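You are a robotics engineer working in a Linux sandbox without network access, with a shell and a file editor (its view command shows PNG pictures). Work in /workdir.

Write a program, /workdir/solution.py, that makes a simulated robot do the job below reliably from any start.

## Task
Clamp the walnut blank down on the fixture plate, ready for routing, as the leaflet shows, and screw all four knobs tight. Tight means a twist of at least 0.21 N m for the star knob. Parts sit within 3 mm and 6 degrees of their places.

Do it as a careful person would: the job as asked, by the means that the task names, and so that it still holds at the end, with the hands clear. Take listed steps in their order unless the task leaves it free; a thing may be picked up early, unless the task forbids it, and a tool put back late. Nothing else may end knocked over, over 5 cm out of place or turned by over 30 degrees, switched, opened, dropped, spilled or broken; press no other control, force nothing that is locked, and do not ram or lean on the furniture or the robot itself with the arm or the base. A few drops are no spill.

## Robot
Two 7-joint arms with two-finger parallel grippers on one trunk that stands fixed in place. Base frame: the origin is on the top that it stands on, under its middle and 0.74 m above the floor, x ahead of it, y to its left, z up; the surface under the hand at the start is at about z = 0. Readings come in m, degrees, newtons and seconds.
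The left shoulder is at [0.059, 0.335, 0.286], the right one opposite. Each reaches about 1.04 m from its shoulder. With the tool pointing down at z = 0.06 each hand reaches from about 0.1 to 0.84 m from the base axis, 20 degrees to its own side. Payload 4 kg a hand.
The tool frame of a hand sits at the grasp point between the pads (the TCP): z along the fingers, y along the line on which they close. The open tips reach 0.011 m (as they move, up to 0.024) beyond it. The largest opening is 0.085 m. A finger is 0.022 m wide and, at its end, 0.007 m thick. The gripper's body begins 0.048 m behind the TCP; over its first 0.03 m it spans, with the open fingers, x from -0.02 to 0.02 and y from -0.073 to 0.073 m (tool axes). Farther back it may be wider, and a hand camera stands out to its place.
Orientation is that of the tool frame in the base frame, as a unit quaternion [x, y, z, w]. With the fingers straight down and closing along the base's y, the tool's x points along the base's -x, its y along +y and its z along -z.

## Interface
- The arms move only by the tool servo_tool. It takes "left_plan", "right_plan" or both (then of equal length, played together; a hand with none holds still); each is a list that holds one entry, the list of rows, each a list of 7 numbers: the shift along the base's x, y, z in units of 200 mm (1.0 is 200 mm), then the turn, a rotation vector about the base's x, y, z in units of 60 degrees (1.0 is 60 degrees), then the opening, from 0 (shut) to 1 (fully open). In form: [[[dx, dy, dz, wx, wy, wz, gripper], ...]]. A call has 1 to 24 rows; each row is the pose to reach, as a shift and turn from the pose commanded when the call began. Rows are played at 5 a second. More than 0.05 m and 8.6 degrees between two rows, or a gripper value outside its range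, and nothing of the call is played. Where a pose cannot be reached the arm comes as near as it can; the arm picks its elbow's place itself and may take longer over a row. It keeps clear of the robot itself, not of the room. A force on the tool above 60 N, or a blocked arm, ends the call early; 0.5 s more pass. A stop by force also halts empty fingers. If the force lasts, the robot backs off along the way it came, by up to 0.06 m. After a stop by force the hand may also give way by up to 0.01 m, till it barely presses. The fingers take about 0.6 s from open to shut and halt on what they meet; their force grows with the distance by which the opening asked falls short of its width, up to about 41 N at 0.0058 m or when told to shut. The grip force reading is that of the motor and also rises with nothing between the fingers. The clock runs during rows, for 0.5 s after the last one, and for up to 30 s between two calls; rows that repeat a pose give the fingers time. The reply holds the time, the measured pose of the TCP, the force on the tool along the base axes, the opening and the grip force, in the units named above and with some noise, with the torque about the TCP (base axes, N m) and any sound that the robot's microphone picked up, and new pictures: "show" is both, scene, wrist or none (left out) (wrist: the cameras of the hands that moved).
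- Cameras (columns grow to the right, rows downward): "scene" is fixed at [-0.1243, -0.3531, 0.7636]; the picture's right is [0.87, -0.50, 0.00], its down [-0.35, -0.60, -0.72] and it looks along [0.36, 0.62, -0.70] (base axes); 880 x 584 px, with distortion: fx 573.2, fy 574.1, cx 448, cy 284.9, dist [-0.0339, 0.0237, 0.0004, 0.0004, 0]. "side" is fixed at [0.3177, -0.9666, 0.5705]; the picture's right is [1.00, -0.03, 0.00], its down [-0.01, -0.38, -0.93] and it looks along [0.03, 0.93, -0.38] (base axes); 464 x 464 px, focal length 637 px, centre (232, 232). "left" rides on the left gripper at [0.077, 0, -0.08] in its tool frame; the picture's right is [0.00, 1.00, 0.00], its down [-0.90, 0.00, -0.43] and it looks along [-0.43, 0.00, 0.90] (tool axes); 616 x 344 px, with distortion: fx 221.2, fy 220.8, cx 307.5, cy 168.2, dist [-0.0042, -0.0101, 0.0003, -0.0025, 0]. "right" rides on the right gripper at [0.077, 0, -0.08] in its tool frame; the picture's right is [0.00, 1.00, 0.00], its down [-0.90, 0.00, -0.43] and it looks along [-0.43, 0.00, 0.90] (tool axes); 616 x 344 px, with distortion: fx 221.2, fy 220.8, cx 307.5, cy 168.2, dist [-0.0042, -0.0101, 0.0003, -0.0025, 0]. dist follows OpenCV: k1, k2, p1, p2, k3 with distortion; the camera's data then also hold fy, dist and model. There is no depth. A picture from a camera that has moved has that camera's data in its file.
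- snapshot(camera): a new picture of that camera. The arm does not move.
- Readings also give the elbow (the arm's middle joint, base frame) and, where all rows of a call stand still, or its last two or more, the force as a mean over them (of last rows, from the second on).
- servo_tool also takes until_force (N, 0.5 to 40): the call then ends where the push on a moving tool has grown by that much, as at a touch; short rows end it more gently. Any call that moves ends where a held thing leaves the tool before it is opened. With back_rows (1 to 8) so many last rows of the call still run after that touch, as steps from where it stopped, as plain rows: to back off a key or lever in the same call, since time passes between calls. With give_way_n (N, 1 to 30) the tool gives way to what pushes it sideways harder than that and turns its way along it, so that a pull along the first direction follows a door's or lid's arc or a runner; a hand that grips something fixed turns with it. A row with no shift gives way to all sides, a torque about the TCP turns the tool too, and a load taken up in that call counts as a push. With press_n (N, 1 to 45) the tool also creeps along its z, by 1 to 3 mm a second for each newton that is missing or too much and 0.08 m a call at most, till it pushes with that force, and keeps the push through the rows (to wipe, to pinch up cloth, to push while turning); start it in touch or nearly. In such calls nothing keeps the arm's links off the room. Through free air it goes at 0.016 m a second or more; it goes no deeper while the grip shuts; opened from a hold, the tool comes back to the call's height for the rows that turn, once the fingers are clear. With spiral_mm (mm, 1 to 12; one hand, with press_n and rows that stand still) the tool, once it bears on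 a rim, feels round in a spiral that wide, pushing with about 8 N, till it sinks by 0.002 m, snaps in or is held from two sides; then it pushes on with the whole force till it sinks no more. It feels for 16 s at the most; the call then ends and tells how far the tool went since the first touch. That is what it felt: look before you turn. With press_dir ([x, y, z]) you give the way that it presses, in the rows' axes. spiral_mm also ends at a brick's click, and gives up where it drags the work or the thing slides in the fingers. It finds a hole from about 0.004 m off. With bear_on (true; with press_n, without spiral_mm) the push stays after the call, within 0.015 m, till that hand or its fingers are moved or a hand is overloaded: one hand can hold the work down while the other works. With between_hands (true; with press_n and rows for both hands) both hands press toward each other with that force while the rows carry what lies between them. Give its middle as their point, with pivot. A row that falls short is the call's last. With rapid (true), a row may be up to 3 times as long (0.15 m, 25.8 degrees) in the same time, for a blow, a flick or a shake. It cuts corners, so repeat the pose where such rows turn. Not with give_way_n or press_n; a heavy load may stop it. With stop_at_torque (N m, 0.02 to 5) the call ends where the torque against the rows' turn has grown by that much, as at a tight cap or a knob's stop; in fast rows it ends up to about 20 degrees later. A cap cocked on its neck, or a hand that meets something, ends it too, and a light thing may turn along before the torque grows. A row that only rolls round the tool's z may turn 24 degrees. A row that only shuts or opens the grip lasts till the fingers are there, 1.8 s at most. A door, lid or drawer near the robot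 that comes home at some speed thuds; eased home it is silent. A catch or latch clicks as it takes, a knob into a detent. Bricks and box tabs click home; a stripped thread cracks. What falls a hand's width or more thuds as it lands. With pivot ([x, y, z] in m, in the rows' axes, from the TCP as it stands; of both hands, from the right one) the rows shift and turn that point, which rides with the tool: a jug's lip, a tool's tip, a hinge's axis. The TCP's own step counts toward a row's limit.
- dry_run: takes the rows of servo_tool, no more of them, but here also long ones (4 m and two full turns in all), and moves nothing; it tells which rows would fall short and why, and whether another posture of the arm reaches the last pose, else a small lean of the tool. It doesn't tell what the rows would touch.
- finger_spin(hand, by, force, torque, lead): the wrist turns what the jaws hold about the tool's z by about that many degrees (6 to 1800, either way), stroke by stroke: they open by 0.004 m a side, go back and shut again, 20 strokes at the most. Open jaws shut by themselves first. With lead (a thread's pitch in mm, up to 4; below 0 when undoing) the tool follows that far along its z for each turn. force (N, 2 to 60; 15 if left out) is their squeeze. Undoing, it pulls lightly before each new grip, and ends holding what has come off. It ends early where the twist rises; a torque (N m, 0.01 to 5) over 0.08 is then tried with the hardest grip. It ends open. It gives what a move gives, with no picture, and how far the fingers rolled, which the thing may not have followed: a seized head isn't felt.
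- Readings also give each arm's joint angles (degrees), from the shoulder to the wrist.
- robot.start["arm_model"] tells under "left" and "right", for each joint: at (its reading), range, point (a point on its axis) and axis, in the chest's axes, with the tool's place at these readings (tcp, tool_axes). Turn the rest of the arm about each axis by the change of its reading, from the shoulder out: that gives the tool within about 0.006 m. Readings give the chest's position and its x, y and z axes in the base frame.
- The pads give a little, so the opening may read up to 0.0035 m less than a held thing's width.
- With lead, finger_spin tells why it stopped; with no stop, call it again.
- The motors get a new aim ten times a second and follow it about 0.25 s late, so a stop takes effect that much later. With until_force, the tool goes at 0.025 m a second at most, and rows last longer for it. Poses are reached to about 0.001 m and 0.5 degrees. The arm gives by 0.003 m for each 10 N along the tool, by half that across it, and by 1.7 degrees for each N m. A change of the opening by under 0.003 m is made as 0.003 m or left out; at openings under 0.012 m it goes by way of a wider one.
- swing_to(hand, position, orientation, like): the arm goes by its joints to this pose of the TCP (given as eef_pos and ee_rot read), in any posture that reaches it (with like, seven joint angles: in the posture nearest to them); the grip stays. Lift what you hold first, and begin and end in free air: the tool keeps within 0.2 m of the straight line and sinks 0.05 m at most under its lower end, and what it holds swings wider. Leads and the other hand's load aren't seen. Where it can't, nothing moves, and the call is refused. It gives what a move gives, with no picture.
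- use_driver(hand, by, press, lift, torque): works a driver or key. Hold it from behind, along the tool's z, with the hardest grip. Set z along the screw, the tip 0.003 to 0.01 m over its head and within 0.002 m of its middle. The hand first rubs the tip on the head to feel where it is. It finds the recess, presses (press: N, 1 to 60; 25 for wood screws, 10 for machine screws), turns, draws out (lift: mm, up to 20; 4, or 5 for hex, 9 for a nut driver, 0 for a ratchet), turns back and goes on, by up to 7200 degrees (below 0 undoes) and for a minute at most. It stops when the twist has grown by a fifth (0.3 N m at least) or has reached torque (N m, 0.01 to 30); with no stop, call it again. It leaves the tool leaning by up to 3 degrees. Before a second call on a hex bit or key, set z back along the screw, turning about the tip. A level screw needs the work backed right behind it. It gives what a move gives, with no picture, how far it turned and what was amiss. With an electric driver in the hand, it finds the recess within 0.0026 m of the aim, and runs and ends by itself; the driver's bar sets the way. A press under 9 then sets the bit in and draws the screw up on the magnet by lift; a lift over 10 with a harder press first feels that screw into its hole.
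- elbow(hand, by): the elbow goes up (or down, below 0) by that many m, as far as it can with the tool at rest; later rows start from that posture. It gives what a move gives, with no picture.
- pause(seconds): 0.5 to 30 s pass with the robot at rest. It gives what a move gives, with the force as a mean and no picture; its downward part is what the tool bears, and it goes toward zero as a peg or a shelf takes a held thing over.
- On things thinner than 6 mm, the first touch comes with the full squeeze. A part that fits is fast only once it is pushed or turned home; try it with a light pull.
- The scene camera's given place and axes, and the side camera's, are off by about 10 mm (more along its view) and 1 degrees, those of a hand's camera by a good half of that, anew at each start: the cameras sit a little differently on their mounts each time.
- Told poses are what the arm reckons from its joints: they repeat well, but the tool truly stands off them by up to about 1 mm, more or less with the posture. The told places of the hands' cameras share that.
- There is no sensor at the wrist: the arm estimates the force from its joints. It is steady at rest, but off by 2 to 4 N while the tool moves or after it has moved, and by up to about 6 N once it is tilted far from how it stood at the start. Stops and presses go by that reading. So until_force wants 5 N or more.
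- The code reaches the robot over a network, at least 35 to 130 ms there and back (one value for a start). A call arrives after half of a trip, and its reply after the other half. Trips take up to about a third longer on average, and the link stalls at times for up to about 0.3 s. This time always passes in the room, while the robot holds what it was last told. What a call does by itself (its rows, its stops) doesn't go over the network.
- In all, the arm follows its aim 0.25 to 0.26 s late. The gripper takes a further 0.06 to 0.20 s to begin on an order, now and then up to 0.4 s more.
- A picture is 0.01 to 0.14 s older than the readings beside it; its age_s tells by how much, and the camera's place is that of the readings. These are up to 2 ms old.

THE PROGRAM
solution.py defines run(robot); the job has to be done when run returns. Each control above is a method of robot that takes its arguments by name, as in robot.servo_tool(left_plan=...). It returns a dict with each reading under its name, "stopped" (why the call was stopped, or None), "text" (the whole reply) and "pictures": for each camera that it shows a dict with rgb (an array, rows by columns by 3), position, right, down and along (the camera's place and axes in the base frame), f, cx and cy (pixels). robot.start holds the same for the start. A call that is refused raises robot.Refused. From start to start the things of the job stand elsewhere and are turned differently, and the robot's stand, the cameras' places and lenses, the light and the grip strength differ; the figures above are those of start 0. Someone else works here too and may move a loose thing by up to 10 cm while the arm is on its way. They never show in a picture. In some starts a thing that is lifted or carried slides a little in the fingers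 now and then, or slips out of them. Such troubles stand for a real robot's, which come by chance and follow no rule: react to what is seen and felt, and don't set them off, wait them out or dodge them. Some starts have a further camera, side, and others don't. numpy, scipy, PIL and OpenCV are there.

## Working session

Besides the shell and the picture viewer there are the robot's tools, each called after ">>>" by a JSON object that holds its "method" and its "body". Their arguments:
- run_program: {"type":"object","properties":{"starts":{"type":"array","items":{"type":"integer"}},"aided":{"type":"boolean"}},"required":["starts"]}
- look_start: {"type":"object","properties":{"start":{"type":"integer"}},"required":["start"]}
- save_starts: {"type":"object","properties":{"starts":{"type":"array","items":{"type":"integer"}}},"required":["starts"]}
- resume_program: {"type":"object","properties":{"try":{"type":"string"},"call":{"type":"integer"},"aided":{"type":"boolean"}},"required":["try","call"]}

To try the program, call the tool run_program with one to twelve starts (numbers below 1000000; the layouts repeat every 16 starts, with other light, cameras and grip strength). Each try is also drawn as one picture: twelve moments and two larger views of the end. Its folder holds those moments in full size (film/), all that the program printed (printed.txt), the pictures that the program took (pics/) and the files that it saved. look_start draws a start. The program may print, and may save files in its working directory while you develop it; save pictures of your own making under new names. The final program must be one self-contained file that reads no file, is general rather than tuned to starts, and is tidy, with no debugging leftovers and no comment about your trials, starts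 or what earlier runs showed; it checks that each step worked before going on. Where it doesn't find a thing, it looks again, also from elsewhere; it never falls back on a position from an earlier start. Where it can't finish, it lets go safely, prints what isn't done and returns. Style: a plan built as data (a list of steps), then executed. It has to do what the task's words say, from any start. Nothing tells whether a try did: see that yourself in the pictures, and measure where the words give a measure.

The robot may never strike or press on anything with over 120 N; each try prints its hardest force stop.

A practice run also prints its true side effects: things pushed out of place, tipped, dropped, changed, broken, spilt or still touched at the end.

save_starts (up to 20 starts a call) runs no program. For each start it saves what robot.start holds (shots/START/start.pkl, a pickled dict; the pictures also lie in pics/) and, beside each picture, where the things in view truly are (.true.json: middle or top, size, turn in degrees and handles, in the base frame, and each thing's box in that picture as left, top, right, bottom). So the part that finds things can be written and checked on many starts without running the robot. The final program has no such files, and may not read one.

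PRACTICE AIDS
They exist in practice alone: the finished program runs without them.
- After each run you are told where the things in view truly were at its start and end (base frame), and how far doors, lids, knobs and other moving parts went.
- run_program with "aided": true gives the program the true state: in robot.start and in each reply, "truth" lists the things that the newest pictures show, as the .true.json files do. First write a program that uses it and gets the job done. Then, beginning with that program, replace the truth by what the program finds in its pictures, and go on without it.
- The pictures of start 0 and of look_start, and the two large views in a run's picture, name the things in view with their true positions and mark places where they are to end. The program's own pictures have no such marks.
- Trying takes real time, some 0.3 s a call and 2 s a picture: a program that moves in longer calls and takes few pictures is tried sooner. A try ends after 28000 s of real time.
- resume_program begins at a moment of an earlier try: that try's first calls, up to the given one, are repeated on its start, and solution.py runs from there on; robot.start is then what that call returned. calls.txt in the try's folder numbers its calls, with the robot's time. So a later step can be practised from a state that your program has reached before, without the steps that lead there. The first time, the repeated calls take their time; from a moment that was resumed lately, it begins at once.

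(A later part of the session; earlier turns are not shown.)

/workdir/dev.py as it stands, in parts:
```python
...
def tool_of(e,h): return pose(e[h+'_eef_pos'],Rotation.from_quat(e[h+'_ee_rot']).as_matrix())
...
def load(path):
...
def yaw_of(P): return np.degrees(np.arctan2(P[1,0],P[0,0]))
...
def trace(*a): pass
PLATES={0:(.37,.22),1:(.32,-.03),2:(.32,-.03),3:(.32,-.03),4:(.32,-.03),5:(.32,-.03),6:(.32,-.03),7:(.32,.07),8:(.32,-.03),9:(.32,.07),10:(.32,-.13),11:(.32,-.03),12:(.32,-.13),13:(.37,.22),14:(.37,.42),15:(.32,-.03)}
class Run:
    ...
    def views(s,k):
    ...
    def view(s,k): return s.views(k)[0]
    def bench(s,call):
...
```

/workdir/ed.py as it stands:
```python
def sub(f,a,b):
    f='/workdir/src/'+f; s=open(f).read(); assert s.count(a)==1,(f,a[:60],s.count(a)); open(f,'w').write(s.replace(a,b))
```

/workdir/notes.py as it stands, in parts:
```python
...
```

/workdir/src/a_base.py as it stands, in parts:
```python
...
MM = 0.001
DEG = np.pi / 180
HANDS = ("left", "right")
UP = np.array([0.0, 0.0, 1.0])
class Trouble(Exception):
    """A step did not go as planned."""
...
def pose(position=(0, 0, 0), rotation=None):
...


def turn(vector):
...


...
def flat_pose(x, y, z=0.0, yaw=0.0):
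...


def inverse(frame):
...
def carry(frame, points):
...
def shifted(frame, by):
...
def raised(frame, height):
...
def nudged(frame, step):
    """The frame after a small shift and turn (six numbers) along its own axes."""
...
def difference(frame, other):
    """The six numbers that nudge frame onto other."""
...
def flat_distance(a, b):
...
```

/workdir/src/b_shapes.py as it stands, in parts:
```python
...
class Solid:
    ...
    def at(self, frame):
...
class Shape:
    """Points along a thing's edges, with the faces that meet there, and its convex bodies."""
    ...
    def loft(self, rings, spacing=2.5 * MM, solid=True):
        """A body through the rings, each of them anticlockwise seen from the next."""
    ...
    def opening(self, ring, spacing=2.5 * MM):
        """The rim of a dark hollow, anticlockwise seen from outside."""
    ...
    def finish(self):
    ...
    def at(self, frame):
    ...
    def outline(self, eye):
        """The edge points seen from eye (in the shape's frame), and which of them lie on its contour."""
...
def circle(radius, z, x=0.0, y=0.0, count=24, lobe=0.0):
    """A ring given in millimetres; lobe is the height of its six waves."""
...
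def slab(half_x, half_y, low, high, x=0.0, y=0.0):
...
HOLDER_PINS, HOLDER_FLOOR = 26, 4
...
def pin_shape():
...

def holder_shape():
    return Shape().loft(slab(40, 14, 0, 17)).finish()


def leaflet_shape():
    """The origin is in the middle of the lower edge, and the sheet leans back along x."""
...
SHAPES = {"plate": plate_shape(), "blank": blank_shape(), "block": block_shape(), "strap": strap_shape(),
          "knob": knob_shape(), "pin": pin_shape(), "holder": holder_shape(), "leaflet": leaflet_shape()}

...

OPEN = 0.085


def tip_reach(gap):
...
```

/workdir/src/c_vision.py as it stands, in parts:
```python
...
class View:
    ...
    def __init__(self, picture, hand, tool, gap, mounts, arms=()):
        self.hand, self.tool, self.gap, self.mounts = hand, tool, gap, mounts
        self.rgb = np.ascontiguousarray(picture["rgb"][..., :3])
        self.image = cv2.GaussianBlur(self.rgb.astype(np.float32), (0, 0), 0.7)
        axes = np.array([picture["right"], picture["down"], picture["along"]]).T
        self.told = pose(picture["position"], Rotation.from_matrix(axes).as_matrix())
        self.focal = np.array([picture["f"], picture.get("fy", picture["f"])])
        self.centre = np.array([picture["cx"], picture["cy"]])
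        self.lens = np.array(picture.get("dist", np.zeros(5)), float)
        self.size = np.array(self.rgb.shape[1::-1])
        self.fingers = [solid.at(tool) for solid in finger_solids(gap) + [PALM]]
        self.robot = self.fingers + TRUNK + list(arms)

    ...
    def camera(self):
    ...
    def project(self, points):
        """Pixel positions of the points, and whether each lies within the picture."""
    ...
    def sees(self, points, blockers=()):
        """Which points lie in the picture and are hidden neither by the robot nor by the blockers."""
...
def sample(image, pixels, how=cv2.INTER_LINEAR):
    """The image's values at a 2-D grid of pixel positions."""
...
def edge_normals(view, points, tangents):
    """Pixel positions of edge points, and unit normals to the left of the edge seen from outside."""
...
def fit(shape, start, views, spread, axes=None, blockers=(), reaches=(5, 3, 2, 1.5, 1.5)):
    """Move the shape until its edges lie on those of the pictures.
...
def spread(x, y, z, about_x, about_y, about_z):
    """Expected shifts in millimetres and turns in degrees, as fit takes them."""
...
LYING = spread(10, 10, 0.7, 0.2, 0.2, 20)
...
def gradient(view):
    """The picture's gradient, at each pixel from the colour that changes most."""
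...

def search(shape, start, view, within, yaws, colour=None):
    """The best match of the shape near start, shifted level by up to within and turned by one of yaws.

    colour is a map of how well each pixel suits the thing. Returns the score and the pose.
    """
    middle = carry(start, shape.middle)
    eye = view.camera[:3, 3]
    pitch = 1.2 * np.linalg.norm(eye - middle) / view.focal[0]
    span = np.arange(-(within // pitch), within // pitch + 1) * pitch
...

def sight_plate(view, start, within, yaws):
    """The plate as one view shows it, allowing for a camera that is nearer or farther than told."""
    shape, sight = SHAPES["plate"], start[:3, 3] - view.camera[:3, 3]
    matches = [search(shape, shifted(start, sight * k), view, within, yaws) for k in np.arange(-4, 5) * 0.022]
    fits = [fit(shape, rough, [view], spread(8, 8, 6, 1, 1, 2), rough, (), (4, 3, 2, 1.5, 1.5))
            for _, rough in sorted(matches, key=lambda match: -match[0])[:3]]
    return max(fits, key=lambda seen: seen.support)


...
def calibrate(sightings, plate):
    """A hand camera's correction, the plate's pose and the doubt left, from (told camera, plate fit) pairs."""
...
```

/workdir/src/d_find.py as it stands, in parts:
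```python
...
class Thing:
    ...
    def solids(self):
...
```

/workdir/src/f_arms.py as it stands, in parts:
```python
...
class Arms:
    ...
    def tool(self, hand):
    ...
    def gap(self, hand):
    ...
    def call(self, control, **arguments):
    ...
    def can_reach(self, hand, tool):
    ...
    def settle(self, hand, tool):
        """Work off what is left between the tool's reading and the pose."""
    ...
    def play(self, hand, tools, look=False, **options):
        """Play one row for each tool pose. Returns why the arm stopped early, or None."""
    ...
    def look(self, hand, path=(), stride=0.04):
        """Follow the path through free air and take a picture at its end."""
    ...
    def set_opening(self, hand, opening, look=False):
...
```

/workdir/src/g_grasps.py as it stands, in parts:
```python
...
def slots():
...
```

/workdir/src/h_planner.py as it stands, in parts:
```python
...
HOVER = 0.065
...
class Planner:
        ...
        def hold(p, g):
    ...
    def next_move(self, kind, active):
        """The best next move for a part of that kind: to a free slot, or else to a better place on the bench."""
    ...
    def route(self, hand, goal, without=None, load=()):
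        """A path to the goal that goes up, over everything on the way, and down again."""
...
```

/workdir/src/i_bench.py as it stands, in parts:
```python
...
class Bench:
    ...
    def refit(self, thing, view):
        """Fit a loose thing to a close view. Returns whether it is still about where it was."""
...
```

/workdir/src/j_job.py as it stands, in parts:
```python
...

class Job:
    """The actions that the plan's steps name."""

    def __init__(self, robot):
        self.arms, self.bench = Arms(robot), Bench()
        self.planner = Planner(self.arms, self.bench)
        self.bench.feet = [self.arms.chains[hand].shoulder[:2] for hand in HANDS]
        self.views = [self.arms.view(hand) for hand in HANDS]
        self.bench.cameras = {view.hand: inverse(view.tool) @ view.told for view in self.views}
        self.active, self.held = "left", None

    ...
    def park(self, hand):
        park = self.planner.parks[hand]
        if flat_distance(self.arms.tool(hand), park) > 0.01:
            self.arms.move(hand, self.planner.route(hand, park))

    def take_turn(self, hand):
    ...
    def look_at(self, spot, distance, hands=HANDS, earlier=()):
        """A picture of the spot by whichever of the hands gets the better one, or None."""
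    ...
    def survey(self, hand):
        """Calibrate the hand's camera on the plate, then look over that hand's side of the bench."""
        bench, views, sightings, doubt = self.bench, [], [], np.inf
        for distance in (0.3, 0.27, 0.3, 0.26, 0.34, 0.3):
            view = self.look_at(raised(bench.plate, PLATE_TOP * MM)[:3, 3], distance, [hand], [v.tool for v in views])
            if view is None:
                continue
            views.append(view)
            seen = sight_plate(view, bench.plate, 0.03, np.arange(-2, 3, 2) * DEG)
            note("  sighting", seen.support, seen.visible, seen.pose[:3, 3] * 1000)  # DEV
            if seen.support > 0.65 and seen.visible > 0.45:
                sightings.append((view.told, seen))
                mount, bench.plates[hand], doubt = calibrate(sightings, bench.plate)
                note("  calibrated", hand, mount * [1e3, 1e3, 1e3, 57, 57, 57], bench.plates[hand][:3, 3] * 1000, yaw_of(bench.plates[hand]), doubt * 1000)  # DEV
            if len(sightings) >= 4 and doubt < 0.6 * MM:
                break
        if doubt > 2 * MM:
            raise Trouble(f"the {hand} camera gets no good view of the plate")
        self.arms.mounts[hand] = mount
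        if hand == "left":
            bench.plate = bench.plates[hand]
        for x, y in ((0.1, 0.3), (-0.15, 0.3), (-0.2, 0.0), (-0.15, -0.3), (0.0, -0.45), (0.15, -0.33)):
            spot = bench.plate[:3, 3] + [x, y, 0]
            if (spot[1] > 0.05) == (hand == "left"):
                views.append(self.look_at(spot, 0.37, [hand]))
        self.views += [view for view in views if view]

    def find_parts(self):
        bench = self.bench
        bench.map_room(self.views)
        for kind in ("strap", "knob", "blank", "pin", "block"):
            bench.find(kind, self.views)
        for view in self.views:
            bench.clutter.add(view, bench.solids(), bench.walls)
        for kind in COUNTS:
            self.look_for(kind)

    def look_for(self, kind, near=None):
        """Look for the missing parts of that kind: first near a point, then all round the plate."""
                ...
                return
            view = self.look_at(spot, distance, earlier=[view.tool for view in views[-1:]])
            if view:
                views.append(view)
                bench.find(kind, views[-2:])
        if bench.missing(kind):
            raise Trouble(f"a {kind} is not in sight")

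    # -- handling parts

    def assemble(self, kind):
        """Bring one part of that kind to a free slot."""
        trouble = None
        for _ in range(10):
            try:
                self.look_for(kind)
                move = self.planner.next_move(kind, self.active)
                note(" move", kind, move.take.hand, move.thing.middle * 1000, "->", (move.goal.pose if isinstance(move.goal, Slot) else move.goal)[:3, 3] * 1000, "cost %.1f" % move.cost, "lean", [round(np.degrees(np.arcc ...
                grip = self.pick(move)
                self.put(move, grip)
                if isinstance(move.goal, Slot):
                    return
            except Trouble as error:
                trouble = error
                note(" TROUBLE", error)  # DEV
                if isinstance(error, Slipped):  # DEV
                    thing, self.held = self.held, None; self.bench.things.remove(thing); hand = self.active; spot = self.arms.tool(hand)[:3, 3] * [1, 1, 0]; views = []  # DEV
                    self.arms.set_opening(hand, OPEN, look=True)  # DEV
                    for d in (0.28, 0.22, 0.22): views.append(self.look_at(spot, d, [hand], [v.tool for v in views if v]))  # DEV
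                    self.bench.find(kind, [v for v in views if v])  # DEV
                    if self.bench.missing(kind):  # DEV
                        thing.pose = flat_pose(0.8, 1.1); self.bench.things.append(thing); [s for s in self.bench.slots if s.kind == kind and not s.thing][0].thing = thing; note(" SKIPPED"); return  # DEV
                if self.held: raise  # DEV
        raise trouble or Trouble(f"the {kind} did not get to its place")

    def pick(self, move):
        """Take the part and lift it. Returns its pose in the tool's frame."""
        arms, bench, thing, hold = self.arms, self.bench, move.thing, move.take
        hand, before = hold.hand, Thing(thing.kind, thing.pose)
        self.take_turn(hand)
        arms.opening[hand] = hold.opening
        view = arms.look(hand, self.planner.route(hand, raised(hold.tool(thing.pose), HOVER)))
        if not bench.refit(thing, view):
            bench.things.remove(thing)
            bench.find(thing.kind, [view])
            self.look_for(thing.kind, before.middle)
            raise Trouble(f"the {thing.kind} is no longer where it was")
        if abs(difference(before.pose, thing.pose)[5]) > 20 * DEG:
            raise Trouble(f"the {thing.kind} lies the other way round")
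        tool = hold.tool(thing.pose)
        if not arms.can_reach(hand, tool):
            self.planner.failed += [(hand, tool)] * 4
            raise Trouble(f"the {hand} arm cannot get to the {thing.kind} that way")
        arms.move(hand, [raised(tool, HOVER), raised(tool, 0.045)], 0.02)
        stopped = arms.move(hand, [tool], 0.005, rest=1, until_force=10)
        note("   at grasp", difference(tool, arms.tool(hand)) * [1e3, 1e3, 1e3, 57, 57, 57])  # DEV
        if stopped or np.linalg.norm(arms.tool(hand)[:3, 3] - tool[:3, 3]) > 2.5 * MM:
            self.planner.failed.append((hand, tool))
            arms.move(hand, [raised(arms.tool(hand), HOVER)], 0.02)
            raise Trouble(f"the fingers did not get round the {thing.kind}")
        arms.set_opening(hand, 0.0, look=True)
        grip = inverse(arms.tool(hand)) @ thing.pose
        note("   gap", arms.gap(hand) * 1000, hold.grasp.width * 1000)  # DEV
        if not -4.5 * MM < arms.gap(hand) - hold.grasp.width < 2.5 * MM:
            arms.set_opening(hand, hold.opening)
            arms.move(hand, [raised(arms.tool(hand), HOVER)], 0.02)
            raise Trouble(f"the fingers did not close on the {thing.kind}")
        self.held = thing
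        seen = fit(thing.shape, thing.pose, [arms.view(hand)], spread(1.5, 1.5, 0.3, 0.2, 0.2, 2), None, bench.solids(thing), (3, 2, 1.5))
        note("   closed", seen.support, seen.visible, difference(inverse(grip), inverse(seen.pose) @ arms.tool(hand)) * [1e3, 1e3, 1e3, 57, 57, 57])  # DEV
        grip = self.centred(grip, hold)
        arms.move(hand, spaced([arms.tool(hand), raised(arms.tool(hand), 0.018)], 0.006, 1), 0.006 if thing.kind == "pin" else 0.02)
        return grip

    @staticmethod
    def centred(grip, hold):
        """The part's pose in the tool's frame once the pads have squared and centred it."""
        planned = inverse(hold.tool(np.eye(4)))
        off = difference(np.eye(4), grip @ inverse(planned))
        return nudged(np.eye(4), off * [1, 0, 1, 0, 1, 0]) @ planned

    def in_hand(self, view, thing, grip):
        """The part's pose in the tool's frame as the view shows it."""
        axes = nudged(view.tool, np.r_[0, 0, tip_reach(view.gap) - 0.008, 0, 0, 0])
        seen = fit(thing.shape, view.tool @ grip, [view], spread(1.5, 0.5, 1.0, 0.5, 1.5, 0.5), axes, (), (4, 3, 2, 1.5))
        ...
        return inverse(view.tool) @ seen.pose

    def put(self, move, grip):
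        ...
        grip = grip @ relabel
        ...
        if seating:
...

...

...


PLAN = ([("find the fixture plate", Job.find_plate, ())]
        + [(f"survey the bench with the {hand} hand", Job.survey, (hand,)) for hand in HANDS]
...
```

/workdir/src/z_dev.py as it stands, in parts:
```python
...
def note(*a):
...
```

View /workdir/v/a.png

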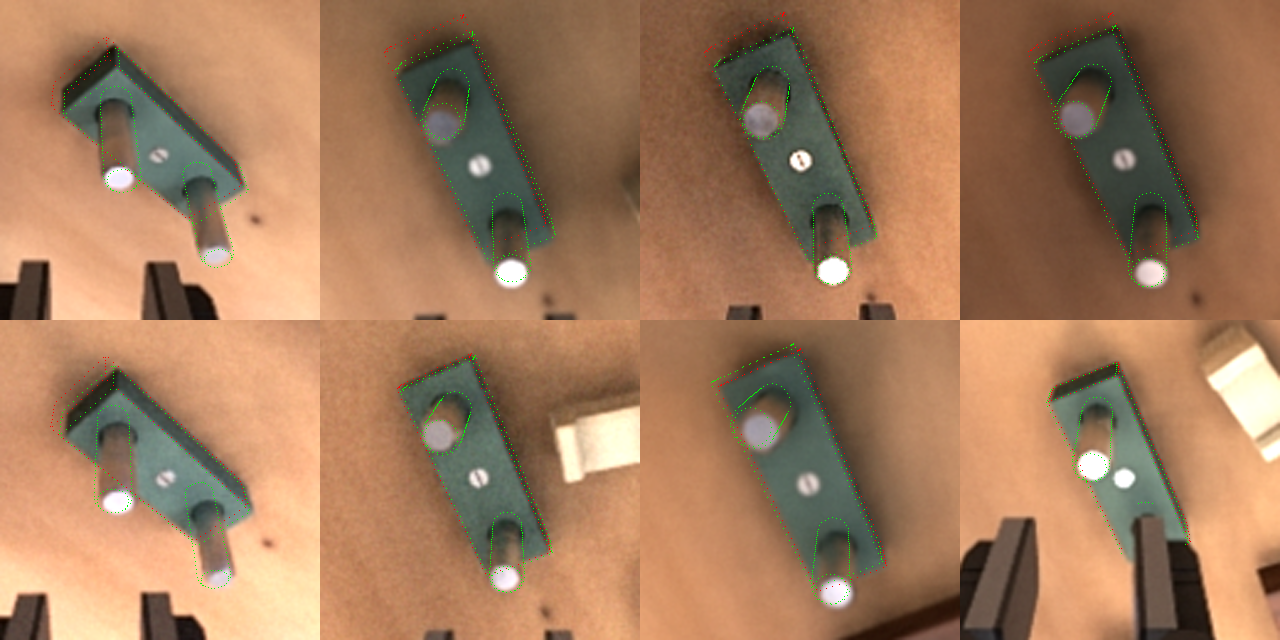

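```bash
cd /workdir && python3 - <<'EOF'
from ed import sub
sub('b_shapes.py','''def holder_shape():
    return Shape().loft(slab(40, 14, 0, 17)).finish()
''','''def pin_top_shape():
    """A standing pin mirrors its surroundings, and only its flat end shows well."""
    return Shape().loft([circle(5.5, z) for z in (49.6, 49.8)], 1.5 * MM).finish()


def holder_shape():
    """The block that holds the pins, with its screw and their ends."""
    shape = Shape().loft(slab(40, 14, 0, 17))
    for radius, z, x in ((3.6, 17, 0), (5.5, HOLDER_FLOOR + 49.6, HOLDER_PINS), (5.5, HOLDER_FLOOR + 49.6, -HOLDER_PINS)):
        shape.loft([circle(radius, z + k, x, count=16) for k in (0, 0.2)], solid=False)
    return shape.finish()
''')
sub('b_shapes.py','''"pin": pin_shape(), "holder": holder_shape(), "leaflet": leaflet_shape()}''','''"pin": pin_shape(), "pin top": pin_top_shape(), "holder": holder_shape(),
          "leaflet": leaflet_shape()}''')
EOF
cat >> dev.py <<'EOF'
NAME={'locating pin':'pin','walnut blank':'blank','heel block':'block','strap clamp':'strap','star knob':'knob'}
def true_things(r):
    out=[]
    for t in r.get('truth',[]):
        k=NAME.get(t['name'])
        if k:
            P=flat_pose(*t['centre'],(t['yaw']+{'strap':-90,'knob':90}.get(k,0))*DEG)@pose(-SHAPES[k].middle);out.append((k,P,t))
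    return out
def calls_with(R,word): return [int(l[1:].split()[0]) for l in open(R.dir+'/notes.txt') if l[0]=='#' and word in l]
EOF
cat > t15.py <<'EOF'
from dev import *
import collections
S=collections.defaultdict(list)
for s in (98,100,101,107,110,106):
    R=Run('015_start%d'%s);plate=flat_pose(*PLATES[s%16])
    for k in calls_with(R,' in hand '):
        v=R.view(k);b=R.bench(k);kind,P,t=min(true_things(R.trace[k-1]),key=lambda x:np.linalg.norm(np.array(x[2]['centre'])-v.tool[:3,3]))
        if t['tilt']>1: continue
        slot=min([x for x in b.slots if x.kind==kind],key=lambda x:flat_distance(plate@x.pose,P));G=plate@slot.pose
        axes=pose(v.tool[:3,3],np.c_[np.cross(v.tool[:3,1],-UP),v.tool[:3,1],-UP]);axes[:3,:3]=Rotation.from_matrix(axes[:3,:3]).as_matrix()
        sh=SHAPES['pin top' if kind=='pin' else kind]
        f=fit(sh,P,[v],spread(1.5,1.5,0.4,0.3,0.5,1),axes,(),(3,2,1.5,1.5))
        pl=fit(SHAPES['plate'],b.plates[v.hand],[v],spread(1.5,1.5,0.4,0.1,0.1,0.2),G,b.solids()[5:]+SHAPES[kind].at(P),(3,2,1.5))
        ep=(f.pose-P)[:3,3]@axes[:3,:3]*1000;eg=(pl.pose@slot.pose-G)[:3,3]@axes[:3,:3]*1000
        # true miss of the used method
        j=k+1
        while 'until_force' not in R.trace[j]['arguments']: j+=1
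        r=R.trace[j-1];T=tool_of(r,v.hand);miss=((T@inverse(v.tool)@P)-G)[:3,3]@axes[:3,:3]*1000
        touched=R.trace[j+1]['arguments'].get('spiral_mm') is not None if j+1<len(R.trace) else True
        S[kind].append(np.r_[ep[:2],eg[:2],(eg-ep)[:2],miss[:2],f.support,touched])
for k,a in S.items():
    a=np.array(a);print(k,len(a),'\n mean',a.mean(0),'\n rms ',np.sqrt((a**2).mean(0)),'\n max ',np.abs(a).max(0))
EOF
python3 t15.py; python3 notes.py '015_*' -g "placed" | awk '/placed/{print $3}' | sort | awk '{a[NR]=$1}END{print a[1],a[2],a[3],a[int(NR/2)]}'; python3 notes.py '015_start98' -g "settle|spin|elbow|touch \[" | cut -c1-90 | head -24
```

```text
pin 10 
 mean [-0.41  0.21  0.04  0.38  0.45  0.17  0.05 -0.14  0.43  0.  ] 
 rms  [0.52 0.55 0.8  0.8  1.06 0.99 0.69 0.54 0.45 0.  ] 
 max  [1.03 1.08 1.39 1.67 2.02 1.41 1.21 0.93 0.67 0.  ]
blank 5 
 mean [-0.4   0.43 -0.19  0.63  0.22  0.19 -0.34  0.77  0.76  0.  ] 
 rms  [0.6  0.68 0.96 0.82 1.11 0.33 1.16 1.24 0.76 0.  ] 
 max  [0.97 0.97 1.87 1.28 1.42 0.53 1.34 2.08 0.82 0.  ]
block 18 
 mean [-1.04  0.29  0.16  0.81  1.2   0.52  0.68  0.56  0.74  0.5 ] 
 rms  [1.34 0.78 0.64 1.26 1.33 1.11 1.43 1.06 0.74 0.71] 
 max  [2.71 1.67 1.36 2.86 2.5  3.35 2.7  2.49 0.86 1.  ]
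strap 15 
 mean [-0.83 -0.01 -0.1   0.78  0.73  0.78  1.02  0.66  0.66  0.53] 
 rms  [1.1  0.76 0.82 1.54 1.17 1.42 1.9  1.52 0.7  0.73] 
 max  [2.48 1.59 1.43 2.85 3.06 3.07 3.96 2.97 0.91 1.  ]
knob 3 
 mean [-0.13  1.24  0.43  1.25  0.55  0.01  0.11  0.62  0.62  0.  ] 
 rms  [1.22 1.33 1.33 1.55 0.72 0.43 0.43 1.04 0.65 0.  ] 
 max  [1.64 1.91 1.52 2.53 1.19 0.62 0.6  1.78 0.81 0.  ]
0.45 0.46 0.54 0.78
== 015_start98
#11 elbow 0.03 43.6
#20 elbow 0.06 77.9
#22 elbow 0.05 81.9
#34 settle [-0.54 -0.23 0.53]
#35 settle [0.26 0.47 -0.77]
#36 settle [-0.14 0.07 0.73]
#67 settle [-0.38 0.22 -0.12]
#68 settle [0.62 -0.38 0.08]
#69 settle [-0.28 0.12 -0.12]
#80 settle [0.55 -0.8 0.45]
#81 settle [-0.45 0.1 -0.55]
#82 settle [0.45 0.9 0.25]
#95 settle [0.34 0.26 -0.22]
#96 settle [-0.16 -0.24 0.28]
#108 settle [0.06 -0.5 -0.02]
#109 settle [0.56 0.6 -0.32]
#110 settle [0.06 -0.2 -0.12]
#111 down touch [-1.87 0.3 -6.11 -0.06 0.07 -0.14] [-1.9, 1.0, 0.1]
#122 settle [0.45 -0.23 -0.1]
#123 settle [-0.25 0.37 -0.4]
#124 settle [0.55 -0.33 0.1]
#135 settle [0.46 -0.32 -0.07]
#136 settle [-0.54 0.28 -0.37]
```

```bash
cd /workdir && cat > t16.py <<'EOF'
from dev import *
for s in (98,100,101):
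    R=Run('015_start%d'%s)
    for h in HANDS:
        A=[]
        for r in R.trace:
            if h in r['pictures']:
                p=r['pictures'][h];C=pose(p['position'],Rotation.from_matrix(np.array([p['right'],p['down'],p['along']]).T).as_matrix());T=tool_of(r,h)
                A.append(inverse(T)@C)
        D=np.array([difference(A[0],a) for a in A])*[1e3,1e3,1e3,57,57,57];print(s,h,len(A),'pos',np.mean([a[:3,3] for a in A],0)*1000,'sd',np.std([a[:3,3] for a in A],0)*1000,'rot sd',D[:,3:].std(0))
print(p, r['left_ee_rot'])
EOF
python3 t16.py
```

```text
98 left 24 pos [ 76.28  -0.18 -80.18] sd [0.96 1.03 0.25] rot sd [0.09 0.08 0.05]
98 right 43 pos [ 76.81  -0.19 -80.16] sd [0.38 0.37 0.16] rot sd [0.1  0.08 0.06]
100 left 35 pos [ 76.64   1.28 -80.2 ] sd [1.03 0.75 0.28] rot sd [0.06 0.05 0.05]
100 right 33 pos [ 76.69   0.22 -80.15] sd [0.32 0.37 0.15] rot sd [0.06 0.06 0.05]
101 left 30 pos [ 77.6    0.23 -80.19] sd [0.68 1.06 0.15] rot sd [0.08 0.06 0.05]
101 right 39 pos [ 77.06   0.28 -80.1 ] sd [0.32 0.27 0.15] rot sd [0.07 0.07 0.04]
{'position': array([ 0.34, -0.08,  0.16]), 'right': array([ 0., -1., -0.]), 'down': array([-0.76, -0.  ,  0.65]), 'along': array([-0.65, -0.  , -0.76]), 'f': 221.2, 'cx': 307.5, 'cy': 168.2, 'fy': 220.8, 'dist': array([-0.  , -0.01,  0.  , -0.  ,  0.  ]), 'model': 'radial', 'age_s': 0.033} [0.906, 0.423, 0.003, 0.001]
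```

```bash
cd /workdir && cat > t16.py <<'EOF'
from dev import *
for s in (98,100,101,107):
    R=Run('015_start%d'%s)
    for h in HANDS:
        E=[];X_=[];J=[]
        for r in R.trace:
            if h in r['pictures']:
                p=r['pictures'][h];T=tool_of(r,h)
                E.append((p['position']-carry(T,[0.077,0,-0.08]))*1000);X_.append(T);J.append(np.radians(r[h+'_joint angles']))
        E=np.array(E);X_=np.array(X_);n=len(E)
        def res(A): 
            c=np.linalg.lstsq(A,E,rcond=None)[0];return (E-A@c).std(0),c
        print(s,h,'mean',E.mean(0),'sd',E.std(0),'| lin pos',res(np.c_[np.ones(n),X_[:,:3,3]])[0],'| +axes',res(np.c_[np.ones(n),X_[:,:3,3],X_[:,:2,0]])[0],'| axes only',res(np.c_[np.ones(n),X_[:,:2,0]])[0])
print(np.c_[X_[:,:3,3],X_[:,:2,0],E][::3])
EOF
python3 t16.py
```

```text
98 left mean [-1.37  0.8   0.18] sd [0.19 0.19 0.12] | lin pos [0.17 0.18 0.11] | +axes [0.16 0.14 0.11] | axes only [0.18 0.15 0.11]
98 right mean [-0.55  0.06  0.15] sd [0.19 0.14 0.14] | lin pos [0.18 0.13 0.14] | +axes [0.17 0.13 0.14] | axes only [0.19 0.14 0.14]
100 left mean [-0.72 -1.69  0.29] sd [0.16 0.16 0.15] | lin pos [0.16 0.15 0.14] | +axes [0.16 0.15 0.14] | axes only [0.16 0.15 0.14]
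100 right mean [-0.08 -0.55  0.15] sd [0.18 0.2  0.13] | lin pos [0.18 0.19 0.13] | +axes [0.18 0.18 0.12] | axes only [0.18 0.18 0.12]
101 left mean [ 0.61 -1.25  0.18] sd [0.15 0.23 0.12] | lin pos [0.14 0.22 0.12] | +axes [0.14 0.21 0.12] | axes only [0.14 0.22 0.12]
101 right mean [ 0.29 -0.32  0.08] sd [0.2  0.17 0.15] | lin pos [0.19 0.17 0.15] | +axes [0.19 0.17 0.14] | axes only [0.19 0.17 0.14]
107 left mean [0.33 1.49 0.21] sd [0.19 0.17 0.15] | lin pos [0.19 0.16 0.15] | +axes [0.17 0.16 0.15] | axes only [0.17 0.16 0.15]
107 right mean [-0.09  0.41  0.08] sd [0.18 0.18 0.14] | lin pos [0.18 0.17 0.13] | +axes [0.18 0.17 0.13] | axes only [0.18 0.17 0.13]
[[ 0.3  -0.36  0.36  0.97  0.    0.13  0.29 -0.16]
 [ 0.32 -0.05  0.23 -0.26 -0.97 -0.22  0.26  0.09]
 [ 0.19 -0.29  0.27  0.5   0.87 -0.26  0.52  0.12]
 [ 0.21  0.23  0.12  0.38  0.92  0.25 -0.07  0.18]
 [ 0.32  0.06  0.11  0.71  0.7  -0.02  0.7   0.19]
 [ 0.32 -0.11  0.09  0.71  0.7  -0.27  0.11 -0.07]
 [ 0.32  0.15  0.02  0.99  0.12 -0.02  0.63 -0.08]
 [ 0.33  0.25  0.1   0.12  0.99 -0.24  0.5   0.12]
 [ 0.4   0.02  0.05 -1.   -0.02  0.14  0.39 -0.05]
 [ 0.21  0.33  0.04  0.29  0.96 -0.17  0.57  0.17]
 [ 0.4  -0.34  0.09  0.71  0.66 -0.21  0.48  0.13]
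 [ 0.28 -0.07  0.07  0.96 -0.    0.21  0.72  0.21]
 [ 0.09  0.08  0.03 -0.54  0.84 -0.07  0.29  0.14]
 [ 0.37 -0.08  0.12  1.   -0.02  0.02  0.48  0.01]]
```

```bash
cd /workdir && python3 - <<'EOF'
from ed import sub
sub('c_vision.py','''        self.told = pose(picture["position"], Rotation.from_matrix(axes).as_matrix())
''','''        self.told = pose(carry(tool, CAMERA), Rotation.from_matrix(axes).as_matrix())
''')
sub('b_shapes.py','''OPEN = 0.085
''','''OPEN = 0.085
CAMERA = np.array([0.077, 0.0, -0.08])      # where a hand's camera is meant to sit, in the tool's frame
''')
EOF
cat >> dev.py <<'EOF'
def recal(R):
    plates={}
    ks=calls_with(R,' sighting ');V=[R.view(k) for k in ks];P0=R.states[1]['plate']
    for h in HANDS:
        R.mounts[h][:]=0;S=[]
        for v in V:
            if v.hand==h:
                seen=sight_plate(v,P0,0.03,np.arange(-2,3,2)*DEG)
                if seen.support>0.65 and seen.visible>0.45: S.append((v.told,seen))
        m,plates[h],d=calibrate(S,P0);R.mounts[h][:]=m
    return plates
EOF
cat > t15.py <<'EOF'
from dev import *
import collections,os
S=collections.defaultdict(list);EV=[]
for s in (98,100,101,107,110,106):
    R=Run('015_start%d'%s);plate=flat_pose(*PLATES[s%16]);plates=recal(R)
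    print(s,*[(h,(plates[h]-plate)[:2,3]*1000,round(yaw_of(plates[h]),2)) for h in HANDS])
    hov=sorted(calls_with(R,' refit ')+calls_with(R,' holder '));cl=calls_with(R,' gap ')
    for k in calls_with(R,' in hand '):
        v=R.view(k);b=R.bench(k);near=lambda k,v:min(true_things(R.trace[k-1]),key=lambda x:np.linalg.norm((np.array(x[2]['centre'])-v.tool[:3,3])[:2]))
        kind,P,t=near(k,v)
        if t['tilt']>1: continue
        kh=max(j for j in hov if j<k);kc=max(j for j in cl if j<k);vc=R.view(kc)
        EV.append((s,k,kind,v,P,R.view(kh),near(kh,vc)[1],vc,near(kc,vc)[1],b.solids()[5:],plate,plates[v.hand]))
pickle.dump(EV,open('ev.pkl','wb'))
EOF
python3 t15.py; cat > t17.py <<'EOF'
from dev import *
import collections
S=collections.defaultdict(list);SL=slots()
def lev(T):
    a=pose(T[:3,3],np.c_[np.cross(T[:3,1],-UP),T[:3,1],-UP]);a[:3,:3]=Rotation.from_matrix(a[:3,:3]).as_matrix();return a
for s,k,kind,v,P,vh,Ph,vc,Pc,solids,plate,plates in pickle.load(open('ev.pkl','rb')):
    slot=min([x for x in SL if x.kind==kind],key=lambda x:flat_distance(plate@x.pose,P));G=plate@slot.pose;axes=lev(v.tool)
    sh=SHAPES['pin top' if kind=='pin' else kind];e=lambda A,B,ax:((A-B)[:3,3]@ax[:3,:3]*1000)[:2]
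    ep=e(fit(sh,P,[v],spread(1.5,1.5,0.4,0.3,0.5,1),axes,(),(3,2,1.5,1.5)).pose,P,axes)
    eh=e(fit(sh,Ph,[vh],LYING if kind!='pin' else spread(3,3,.3,.1,.1,.1),None,(),(3,2,1.5,1.5)).pose,Ph,lev(vc.tool))
    ty=e(pose(vc.tool[:3,3]),pose(carry(Pc,SHAPES[kind].middle)),lev(vc.tool))[1]
    eg=e(fit(SHAPES['plate'],plates,[v],spread(1.5,1.5,0.4,0.1,0.1,0.2),G,solids+SHAPES[kind].at(P),(3,2,1.5)).pose@slot.pose,G,axes)
    e0=e(plates@slot.pose,G,axes);eh[1]=ty
    S[kind].append(np.r_[eg-ep,eg-eh,e0-eh,e0-ep])
print('plate-inhand | plate-hover | calib-hover | calib-inhand')
for k,a in S.items():
    a=np.array(a);print(k,len(a),'\n mean',a.mean(0),'\n rms ',np.sqrt((a**2).mean(0)),'\n max ',np.abs(a).max(0))
EOF
python3 t17.py
```

```text
98 ('left', array([-0.19, -0.16]), np.float64(0.42)) ('right', array([-0.37,  0.24]), np.float64(0.07))
100 ('left', array([-0.01, -0.74]), np.float64(-0.1)) ('right', array([ 0.17, -1.41]), np.float64(-0.64))
101 ('left', array([ 0.39, -0.02]), np.float64(-0.31)) ('right', array([ 0.34, -0.18]), np.float64(0.21))
107 ('left', array([-0.25, -0.26]), np.float64(0.16)) ('right', array([ 0.27, -0.06]), np.float64(-0.37))
110 ('left', array([-0.7 ,  0.53]), np.float64(-0.09)) ('right', array([-0.42,  0.06]), np.float64(-0.12))
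106 ('left', array([-0.66, -0.12]), np.float64(-0.02)) ('right', array([-0.2 ,  0.44]), np.float64(0.05))
plate-inhand | plate-hover | calib-hover | calib-inhand
pin 10 
 mean [ 0.47  0.37  0.78  0.1   0.59 -0.1   0.28  0.17] 
 rms  [0.81 0.8  0.97 0.5  0.78 0.44 0.67 0.92] 
 max  [1.6  1.3  1.66 0.76 1.42 0.83 1.08 1.29]
blank 5 
 mean [ 0.29 -0.03 -0.11  0.23 -0.27 -0.21  0.13 -0.46] 
 rms  [0.81 0.34 0.88 0.64 0.96 0.51 0.89 0.63] 
 max  [1.19 0.6  1.73 1.2  2.07 0.9  1.18 0.87]
block 18 
 mean [1.26 0.14 0.51 0.24 0.33 0.11 1.08 0.01] 
 rms  [1.4  0.36 0.81 0.52 0.76 0.65 1.28 0.68] 
 max  [2.51 0.74 2.03 0.96 1.46 1.25 2.19 1.46]
strap 15 
 mean [ 0.97  0.03  0.89  0.32  0.68 -0.15  0.76 -0.43] 
 rms  [1.23 0.41 1.05 0.58 0.88 0.53 1.11 0.74] 
 max  [3.01 0.69 1.78 1.1  1.44 0.99 3.17 1.59]
knob 3 
 mean [ 0.26 -0.39  0.34  0.22  0.26  0.01  0.17 -0.6 ] 
 rms  [0.28 0.42 0.61 0.22 1.   0.18 0.42 0.6 ] 
 max  [0.35 0.61 0.95 0.28 1.4  0.26 0.55 0.63]
```

```bash
cd /workdir && python3 - <<'EOF'
s=open('src/c_vision.py').read()
a=s.index('def search(');b=s.index('def sight_plate')
s=s[:a]+'''def match(shape, frame, view, shifts, colour=None, blockers=()):
    """How well the picture bears out the shape at frame, moved by each of the shifts, from 0 to 1.

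    colour is a map of how well each pixel suits the thing.
    """
    chosen, contour = shape.outline(carry(inverse(frame), view.camera[:3, 3]))
    seen = view.sees(carry(frame, shape.points[chosen]), blockers)
    if seen.sum() < max(6, 0.3 * len(seen)):
        return np.zeros(len(shifts))
    chosen, contour = chosen[seen][::1 + seen.sum() // 120], contour[seen][::1 + seen.sum() // 120]
    points, middle = carry(frame, shape.points[chosen]), carry(frame, shape.middle)
    _, normals, scale = edge_normals(view, points, shape.tangents[chosen] @ frame[:3, :3].T)
    weights = scale * shape.lengths[chosen] * np.where(contour | shape.hollow[chosen], 1, 0.5)
    across = np.sum(sample(gradient(view), view.project(points + shifts[:, None])[0]) * normals, 2)
    score = np.where(shape.hollow[chosen], -across * np.abs(across), across ** 2) @ weights / weights.sum()
    if colour is None:
        return score
    inner = middle + 0.75 * (points - middle)
    return 0.65 * score + 0.35 * sample(colour, view.project(inner + shifts[:, None])[0]).mean(1)


def search(shape, start, view, within, yaws, colour=None):
    """The best score and pose of the shape near start, shifted level by up to within and turned by one of yaws."""
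    middle = carry(start, shape.middle)
    pitch = 1.2 * np.linalg.norm(view.camera[:3, 3] - middle) / view.focal[0]
    span = np.arange(-(within // pitch), within // pitch + 1) * pitch
    shifts = np.array([[x, y, 0] for x in span for y in span])
    best = (0.0, start)
    for yaw in yaws:
        now = pose(middle, turn(UP * yaw)) @ shifted(start, -middle)
        scores = match(shape, now, view, shifts, colour)
        if scores.max() > best[0]:
            best = (float(scores.max()), shifted(now, shifts[np.argmax(scores)]))
    return best


def best_lift(shape, frame, view, low, high, blockers=()):
    """How far above frame the picture shows the shape, between low and high. In doubt it is not lifted."""
    lifts = np.arange(low, high, 0.5 * MM)
    aside = np.array([[x, y, 0] for x in (-1, 0, 1) for y in (-1, 0, 1)]) * 0.6 * MM
    scores = match(shape, frame, view, (lifts[:, None, None] * UP + aside).reshape(-1, 3), None, blockers)
    scores = scores.reshape(len(lifts), -1).max(1) + 0.01
    return lifts[np.argmax(scores * (1 + 0.25 * np.exp(-(lifts / (2 * MM)) ** 2)))]


'''+s[b:]
open('src/c_vision.py','w').write(s)
EOF
cat > t18.py <<'EOF'
from dev import *
import collections
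S=collections.defaultdict(list)
for s,k,kind,v,P,vh,Ph,vc,Pc,solids,plate,plates in pickle.load(open('ev.pkl','rb')):
    sh=SHAPES['pin top' if kind=='pin' else kind]
    S[kind].append([(best_lift(sh,raised(P,d*MM),v,-0.014,0.003,solids)/MM+d) for d in (0,4,9)])
for k,a in S.items(): print(k);print(np.round(np.array(a).T).astype(int))
EOF
python3 t18.py
```

```text
pin
[[2 1 1 2 1 1 1 0 1 1]
 [4 3 3 3 3 3 4 0 2 2]
 [4 1 2 2 1 1 1 0 2 1]]
blank
[[ 0  1  0  0 -1]
 [ 0 -1 -1  1 -1]
 [ 0 -1 -1  0 -1]]
block
[[ 0  0  0  0  0  0  0  0  0  1  0  0  1  1  0  1  0  0]
 [ 1  1  3  0  2  2  0  0  3  2  1  0  3  3  0  1  0  2]
 [-1  0  0  0  0  0  0  0  1  1  1  0  1  1  0  1  0  0]]
strap
[[ 1  0  0  1  0  0  1  0  0  0  0  0  0  1  0]
 [ 4 -1  3  1  0 -1  3  2 -1  3  0  0  3  2  0]
 [-2 -1  1  1  0 -1  1  2 -1  0  0  0  1  1  0]]
knob
[[0 0 0]
 [2 0 0]
 [1 0 0]]
```

```bash
cd /workdir && python3 - <<'EOF'
from ed import sub
s=open('src/j_job.py').read()
a=s.index('    # -- handling parts');b=s.index('PLAN = (')
s=s[:a]+'''    # -- handling parts

    def assemble(self, kind):
        """Bring one more part of that kind to a free slot, and try again where that goes wrong."""
        for _ in range(ATTEMPTS):
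            try:
                self.look_for(kind)
                move = self.planner.next_move(kind, self.active)
                note(" move", kind, move.take.hand, move.thing.middle * 1000, "->", (move.goal.pose if isinstance(move.goal, Slot) else move.goal)[:3, 3] * 1000, "cost %.1f" % move.cost, "lean", [round(np.degrees(np.arccos(-t[2, 2]))) for t in [move.take.tool(move.thing.pose)]], move.take.grasp.width * 1000, move.take.opening * 1000)  # DEV
                self.pick(move.thing, move.take)
                if isinstance(move.goal, Slot):
                    self.seat(move.leave, move.goal)
                    return
                self.set_down(move.leave, move.goal)
            except Trouble as trouble:
                note(" TROUBLE", trouble)  # DEV
                print(f"Trying again: {trouble}.")
                self.empty_hand()
        raise Trouble(f"a {kind} would not go to its place")

    def hover(self, thing, hold):
        """Look at the part from just above it. Returns the tool's pose for the grasp."""
        arms, bench, hand, before = self.arms, self.bench, hold.hand, thing.pose
        self.take_turn(hand)
        arms.opening[hand] = hold.opening
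        view = arms.look(hand, self.planner.route(hand, raised(hold.tool(before), HOVER)))
        if not bench.refit(thing, view):
            bench.forget(thing, thing.middle)
            raise Trouble(f"the {thing.kind} is no longer where it was")
        if np.linalg.norm(difference(before, thing.pose)[3:]) > 20 * DEG:
            raise Trouble(f"the {thing.kind} lies another way round")
        if bench.follow_moves(view, thing):
            raise Trouble("a part nearby has been moved")
        tool = hold.tool(thing.pose)
        if not arms.can_reach(hand, tool):
            self.planner.avoid(hand, tool, 60)
            raise Trouble(f"the {hand} arm cannot get to the {thing.kind} that way")
        return tool

    def pick(self, thing, hold):
        """Take the part and lift it a little."""
        arms, hand, tool = self.arms, hold.hand, self.hover(thing, hold)
        arms.travel(hand, [raised(tool, HOVER), raised(tool, 0.05)], 0.02)
        arms.move(hand, [tool], 0.005, rest=1, until_force=10)
        note("   at grasp", difference(tool, arms.tool(hand)) * [1e3, 1e3, 1e3, 57, 57, 57])  # DEV
        if np.linalg.norm(arms.tool(hand)[:3, 3] - tool[:3, 3]) < 2.5 * MM:
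            arms.set_opening(hand, 0.0)
            note("   gap", arms.gap(hand) * 1000, hold.grasp.width * 1000)  # DEV
            if -4.5 * MM < arms.gap(hand) - hold.grasp.width < 2.5 * MM:
                self.load = Load(thing, hold, inverse(arms.tool(hand)) @ thing.pose)
                arms.held = hand, arms.gap(hand)
                arms.travel(hand, [raised(arms.tool(hand), 0.018)], 0.006)
                return
            arms.set_opening(hand, hold.opening)
        self.planner.avoid(hand, tool)
        arms.travel(hand, [raised(arms.tool(hand), HOVER)], 0.02)
        raise Trouble(f"the fingers did not get round the {thing.kind}")

    def bring_over(self, goal, height):
        """Carry the part to that height over goal, and see whether it has slid down in the fingers."""
        arms, load, hand = self.arms, self.load, self.active
        path = self.planner.route(hand, raised(goal @ inverse(load.grip), height), load.thing, load.points())
        view = arms.look(hand, path, 0.025)
        load.thing.pose = view.tool @ load.grip
        slide = best_lift(*load.thing.looks(), view, -0.014, 0.002, self.bench.solids(load.thing))
        note("   slide", load.thing.kind, slide * 1000)  # DEV
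        if slide < -1.5 * MM:
            load.thing.pose = raised(load.thing.pose, slide)
            load.grip = inverse(view.tool) @ load.thing.pose
        return view

    def seat(self, hold, slot):
        """Put the held part into the slot and make sure that it sits there."""
        arms, bench, load, hand = self.arms, self.bench, self.load, self.active
        load.hold_as(hold)
        for attempt in range(3):
            view = self.bring_over(bench.plates[hand] @ slot.pose, slot.entry + 0.016)
            if attempt:
                load.measure(view)
            goal = bench.aim(slot, view, 1.0 if attempt else 0.5)
            tool = goal @ inverse(load.grip)
            above = raised(tool, slot.entry + 0.005)
            arms.travel(hand, [raised(above, 0.005), above], 0.005)
            arms.settle(hand, above)
            if self.find_stud(tool) if slot.kind == "knob" else self.insert(tool, slot.entry, 3 + attempt):
                break
            arms.travel(hand, [raised(arms.tool(hand), 0.012)], 0.005)
        else:
            self.planner.avoid(hand, tool)
            raise Trouble(f"the {slot.kind} does not go home")
        tight = slot.kind != "knob" or self.screw(tool, slot.entry)
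        view = self.release(goal)
        if not (self.sits_at(load.thing, goal, view) and tight):
            bench.forget(load.thing, goal[:3, 3])
            raise Trouble(f"the {slot.kind} does not sit as it should")
        slot.thing = load.thing

    def lower(self, tool, force):
        """Go down to the pose or till the part touches. Returns how far above the pose that is."""
        self.arms.move(self.active, [raised(tool, -0.0015)], 0.0025, until_force=force)
        note("   down", difference(tool, self.arms.tool(self.active)) * [1e3, 1e3, 1e3, 57, 57, 57], self.arms.reading["stopped"] and "touched")  # DEV
        return self.arms.tool(self.active)[2, 3] - tool[2, 3]

    def insert(self, tool, entry, spiral):
        """Lower the part, and feel round in a spiral where it bears on a rim. Returns whether it went in."""
        arms, short, before = self.arms, self.lower(tool, 9), np.inf
        while 2.5 * MM < short < before - 3 * MM:
            arms.play(self.active, [arms.tool(self.active)] * 4, press_n=10, spiral_mm=spiral, press_dir=[0, 0, -1])
            short, before = arms.tool(self.active)[2, 3] - tool[2, 3], short
            note("   spiral", difference(tool, arms.tool(self.active)) * [1e3, 1e3, 1e3, 57, 57, 57], arms.reading["stopped"])  # DEV
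        return short < min(entry - 3 * MM, 6 * MM)

    def find_stud(self, tool):
        return self.lower(tool, 6) > 3 * MM

    def screw(self, tool, entry):
        """Turn the knob down the stud. Returns whether the twist rose, and only near the thread's end."""
        arms, hand, turned = self.arms, self.active, 0.0
        arms.held = None
        while turned < entry / THREAD + 3:
            stopped = arms.call("finger_spin", hand=hand, by=1800, lead=THREAD / MM, torque=TWIST, force=20)
            turned += max(abs(arms.reading["fingers rolled"]) / 360, 0.2)
            arms.opening[hand] = arms.gap(hand)
            note("   spin", (arms.tool(hand)[:3, 3] - tool[:3, 3]) * 1000, arms.reading["t"], arms.reading["fingers rolled"], arms.reading["strokes"], arms.gap(hand) * 1000)  # DEV
            if stopped and "torque asked for" in stopped:
                return True
            if arms.tool(hand)[2, 3] - tool[2, 3] > max(entry - turned * THREAD, 0) + 2 * MM:
                arms.move(hand, [raised(arms.tool(hand), -0.003)], 0.002, until_force=6)
        return False

    def set_down(self, hold, goal):
        """Stand the held part on the bench."""
        load = self.load
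        load.hold_as(hold)
        self.bring_over(goal, 0.02)
        tool = goal @ inverse(load.grip)
        self.arms.travel(self.active, [raised(tool, 0.01)], 0.005)
        self.lower(tool, 7)
        if not self.bench.refit(load.thing, self.release(goal)):
            self.bench.forget(load.thing, goal[:3, 3])

    def release(self, goal):
        """Let go of the part at goal, draw back and take a picture."""
        arms, hand, load = self.arms, self.active, self.load
        arms.held, self.load, load.thing.pose = None, None, goal
        arms.set_opening(hand, max(load.hold.opening, arms.opening[hand]))
        return arms.look(hand, [raised(arms.tool(hand), 0.055)], 0.015)

    def sits_at(self, thing, goal, view):
        """Whether the part is at goal, by that view or else by a second one from elsewhere."""
        if self.bench.shows(thing, view):
            return True
        view = self.look_at(thing.middle, 0.2, [self.active], [view.tool])
        return view is not None and self.bench.shows(thing, view)

    def empty_hand(self):
        """After a mishap: stand what is held on a free spot, or else on what lies below, and open the fingers."""
        arms, hand = self.arms, self.active
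        if self.load and arms.held:
            with contextlib.suppress(Trouble):
                self.set_down(*self.planner.resting_place(self.load))
        if self.load:
            tool, thing, self.load, arms.held = arms.tool(hand), self.load.thing, None, None
            self.bench.forget(thing, tool[:3, 3])
            if arms.gap(hand) > 3 * MM:
                arms.move(hand, [raised(tool, 0.03 - tool[2, 3])], 0.005, until_force=7)
                arms.set_opening(hand, arms.gap(hand) + 0.012)
                arms.move(hand, [raised(tool, 0.03)], 0.015)

    def finish(self):
        for hand in (self.active, HANDS[self.active == "left"]):
            self.park(hand)


'''+s[b:]
s=s.replace('''class Job:
''','''ATTEMPTS = 10
THREAD = 1.25 * MM
TWIST = 0.45        # N m, well over what counts as tight, since the arm only estimates it


@dataclass
class Load:
    """A part in the fingers."""
    thing: Thing
    hold: Hold
    grip: np.ndarray    # the part's pose in the tool's frame

    def __post_init__(self):
        """The pads square and centre what they close on."""
        planned = inverse(self.hold.tool(np.eye(4)))
        off = difference(np.eye(4), self.grip @ inverse(planned))
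        self.grip = nudged(np.eye(4), off * [1, 0, 1, 0, 1, 0]) @ planned

    def hold_as(self, hold):
        """Relabel the part by one of its symmetries, so that it is held as in hold."""
        self.grip, self.hold = self.grip @ self.hold.symmetry @ inverse(hold.symmetry), hold

    def points(self):
        return carry(self.grip, np.vstack([self.thing.shape.points[::4], self.thing.shape.corners]))

    def measure(self, view):
        """Take the grip from what the view shows of the part."""
        shape, start = self.thing.looks()
        start = search(shape, start, view, 0.004, [0])[1]
        seen = fit(shape, start, [view], spread(2, 1, 0.5, 0.2, 1.5, 0.5), view.tool, (), (3, 2, 1.5))
        note("   in hand", seen.support, difference(self.thing.pose, seen.pose) * [1e3, 1e3, 1e3, 57, 57, 57])  # DEV
        if seen.support > 0.5:
            self.thing.pose = seen.pose @ inverse(self.thing.looks()[1]) @ self.thing.pose
            self.grip = inverse(view.tool) @ self.thing.pose


class Job:
''')
s=s.replace('self.active, self.held = "left", None','self.active, self.load = "left", None')
s=s.replace('''            self.arms.move(hand, self.planner.route(hand, park))''','''            self.arms.travel(hand, self.planner.route(hand, park))''')
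a=s.index('        self.arms.mounts[hand] = mount\n');b=s.index('    def find_parts')
s=s[:a]+'''        self.arms.mounts[hand] = mount
        for x, y in ((0.1, 0.3), (-0.15, 0.3), (-0.2, 0.0), (-0.15, -0.3), (0.0, -0.45), (0.15, -0.33)):
            spot = bench.plates[hand][:3, 3] + [x, y, 0]
            view = self.look_at(spot, 0.37, [hand]) if (spot[1] > 0.05) == (hand == "left") else None
            if view:
                views.append(view)
                seen = fit(SHAPES["plate"], bench.plates[hand], [view], spread(5, 5, 5, 1, 1, 1), None, (), (3, 2, 1.5))
                note("  sighting far", seen.support, seen.visible)  # DEV
                if seen.support > 0.65 and seen.visible > 0.45:
                    seen = fit(SHAPES["plate"], seen.pose, [view], spread(8, 8, 6, 1, 1, 2), seen.pose, (), (1.5,))
                    sightings.append((view.told, dataclasses.replace(seen, pose=inverse(nudged(np.eye(4), mount)) @ inverse(view.told) @ seen.pose)))
        self.views += views

'''+s[b:]
open('src/j_job.py','w').write(s)
EOF
grep -n "def calibrate" -A 12 src/c_vision.py | head -20
```

```text
220:def calibrate(sightings, plate):
221-    """A hand camera's correction, the plate's pose and the doubt left, from (told camera, plate fit) pairs."""
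222-    terms = []
223-    for told, seen in sightings:
224-        lever = np.eye(6)
225-        lever[:3, 3:] = np.cross(np.eye(3), -carry(inverse(seen.pose), told[:3, 3]))
226-        noise = lever @ np.diag(spread(0.15, 0.15, 0.15, 0.04, 0.04, 0.04) ** 2) @ lever.T
227-        weight = np.linalg.inv(np.linalg.cholesky(np.linalg.inv(seen.information) + noise))
228-        terms.append((told, inverse(told) @ seen.pose, weight))
229-    prior = np.r_[spread(7, 7, 12, 0.8, 0.8, 0.8), spread(30, 30, 0.3, 0.08, 0.08, 10)]
230-
231-    def misses(x):
232-        rows = [weight @ difference(nudged(level(plate), x[6:]), nudged(told, x[:6]) @ seen) for told, seen, weight in terms]
```

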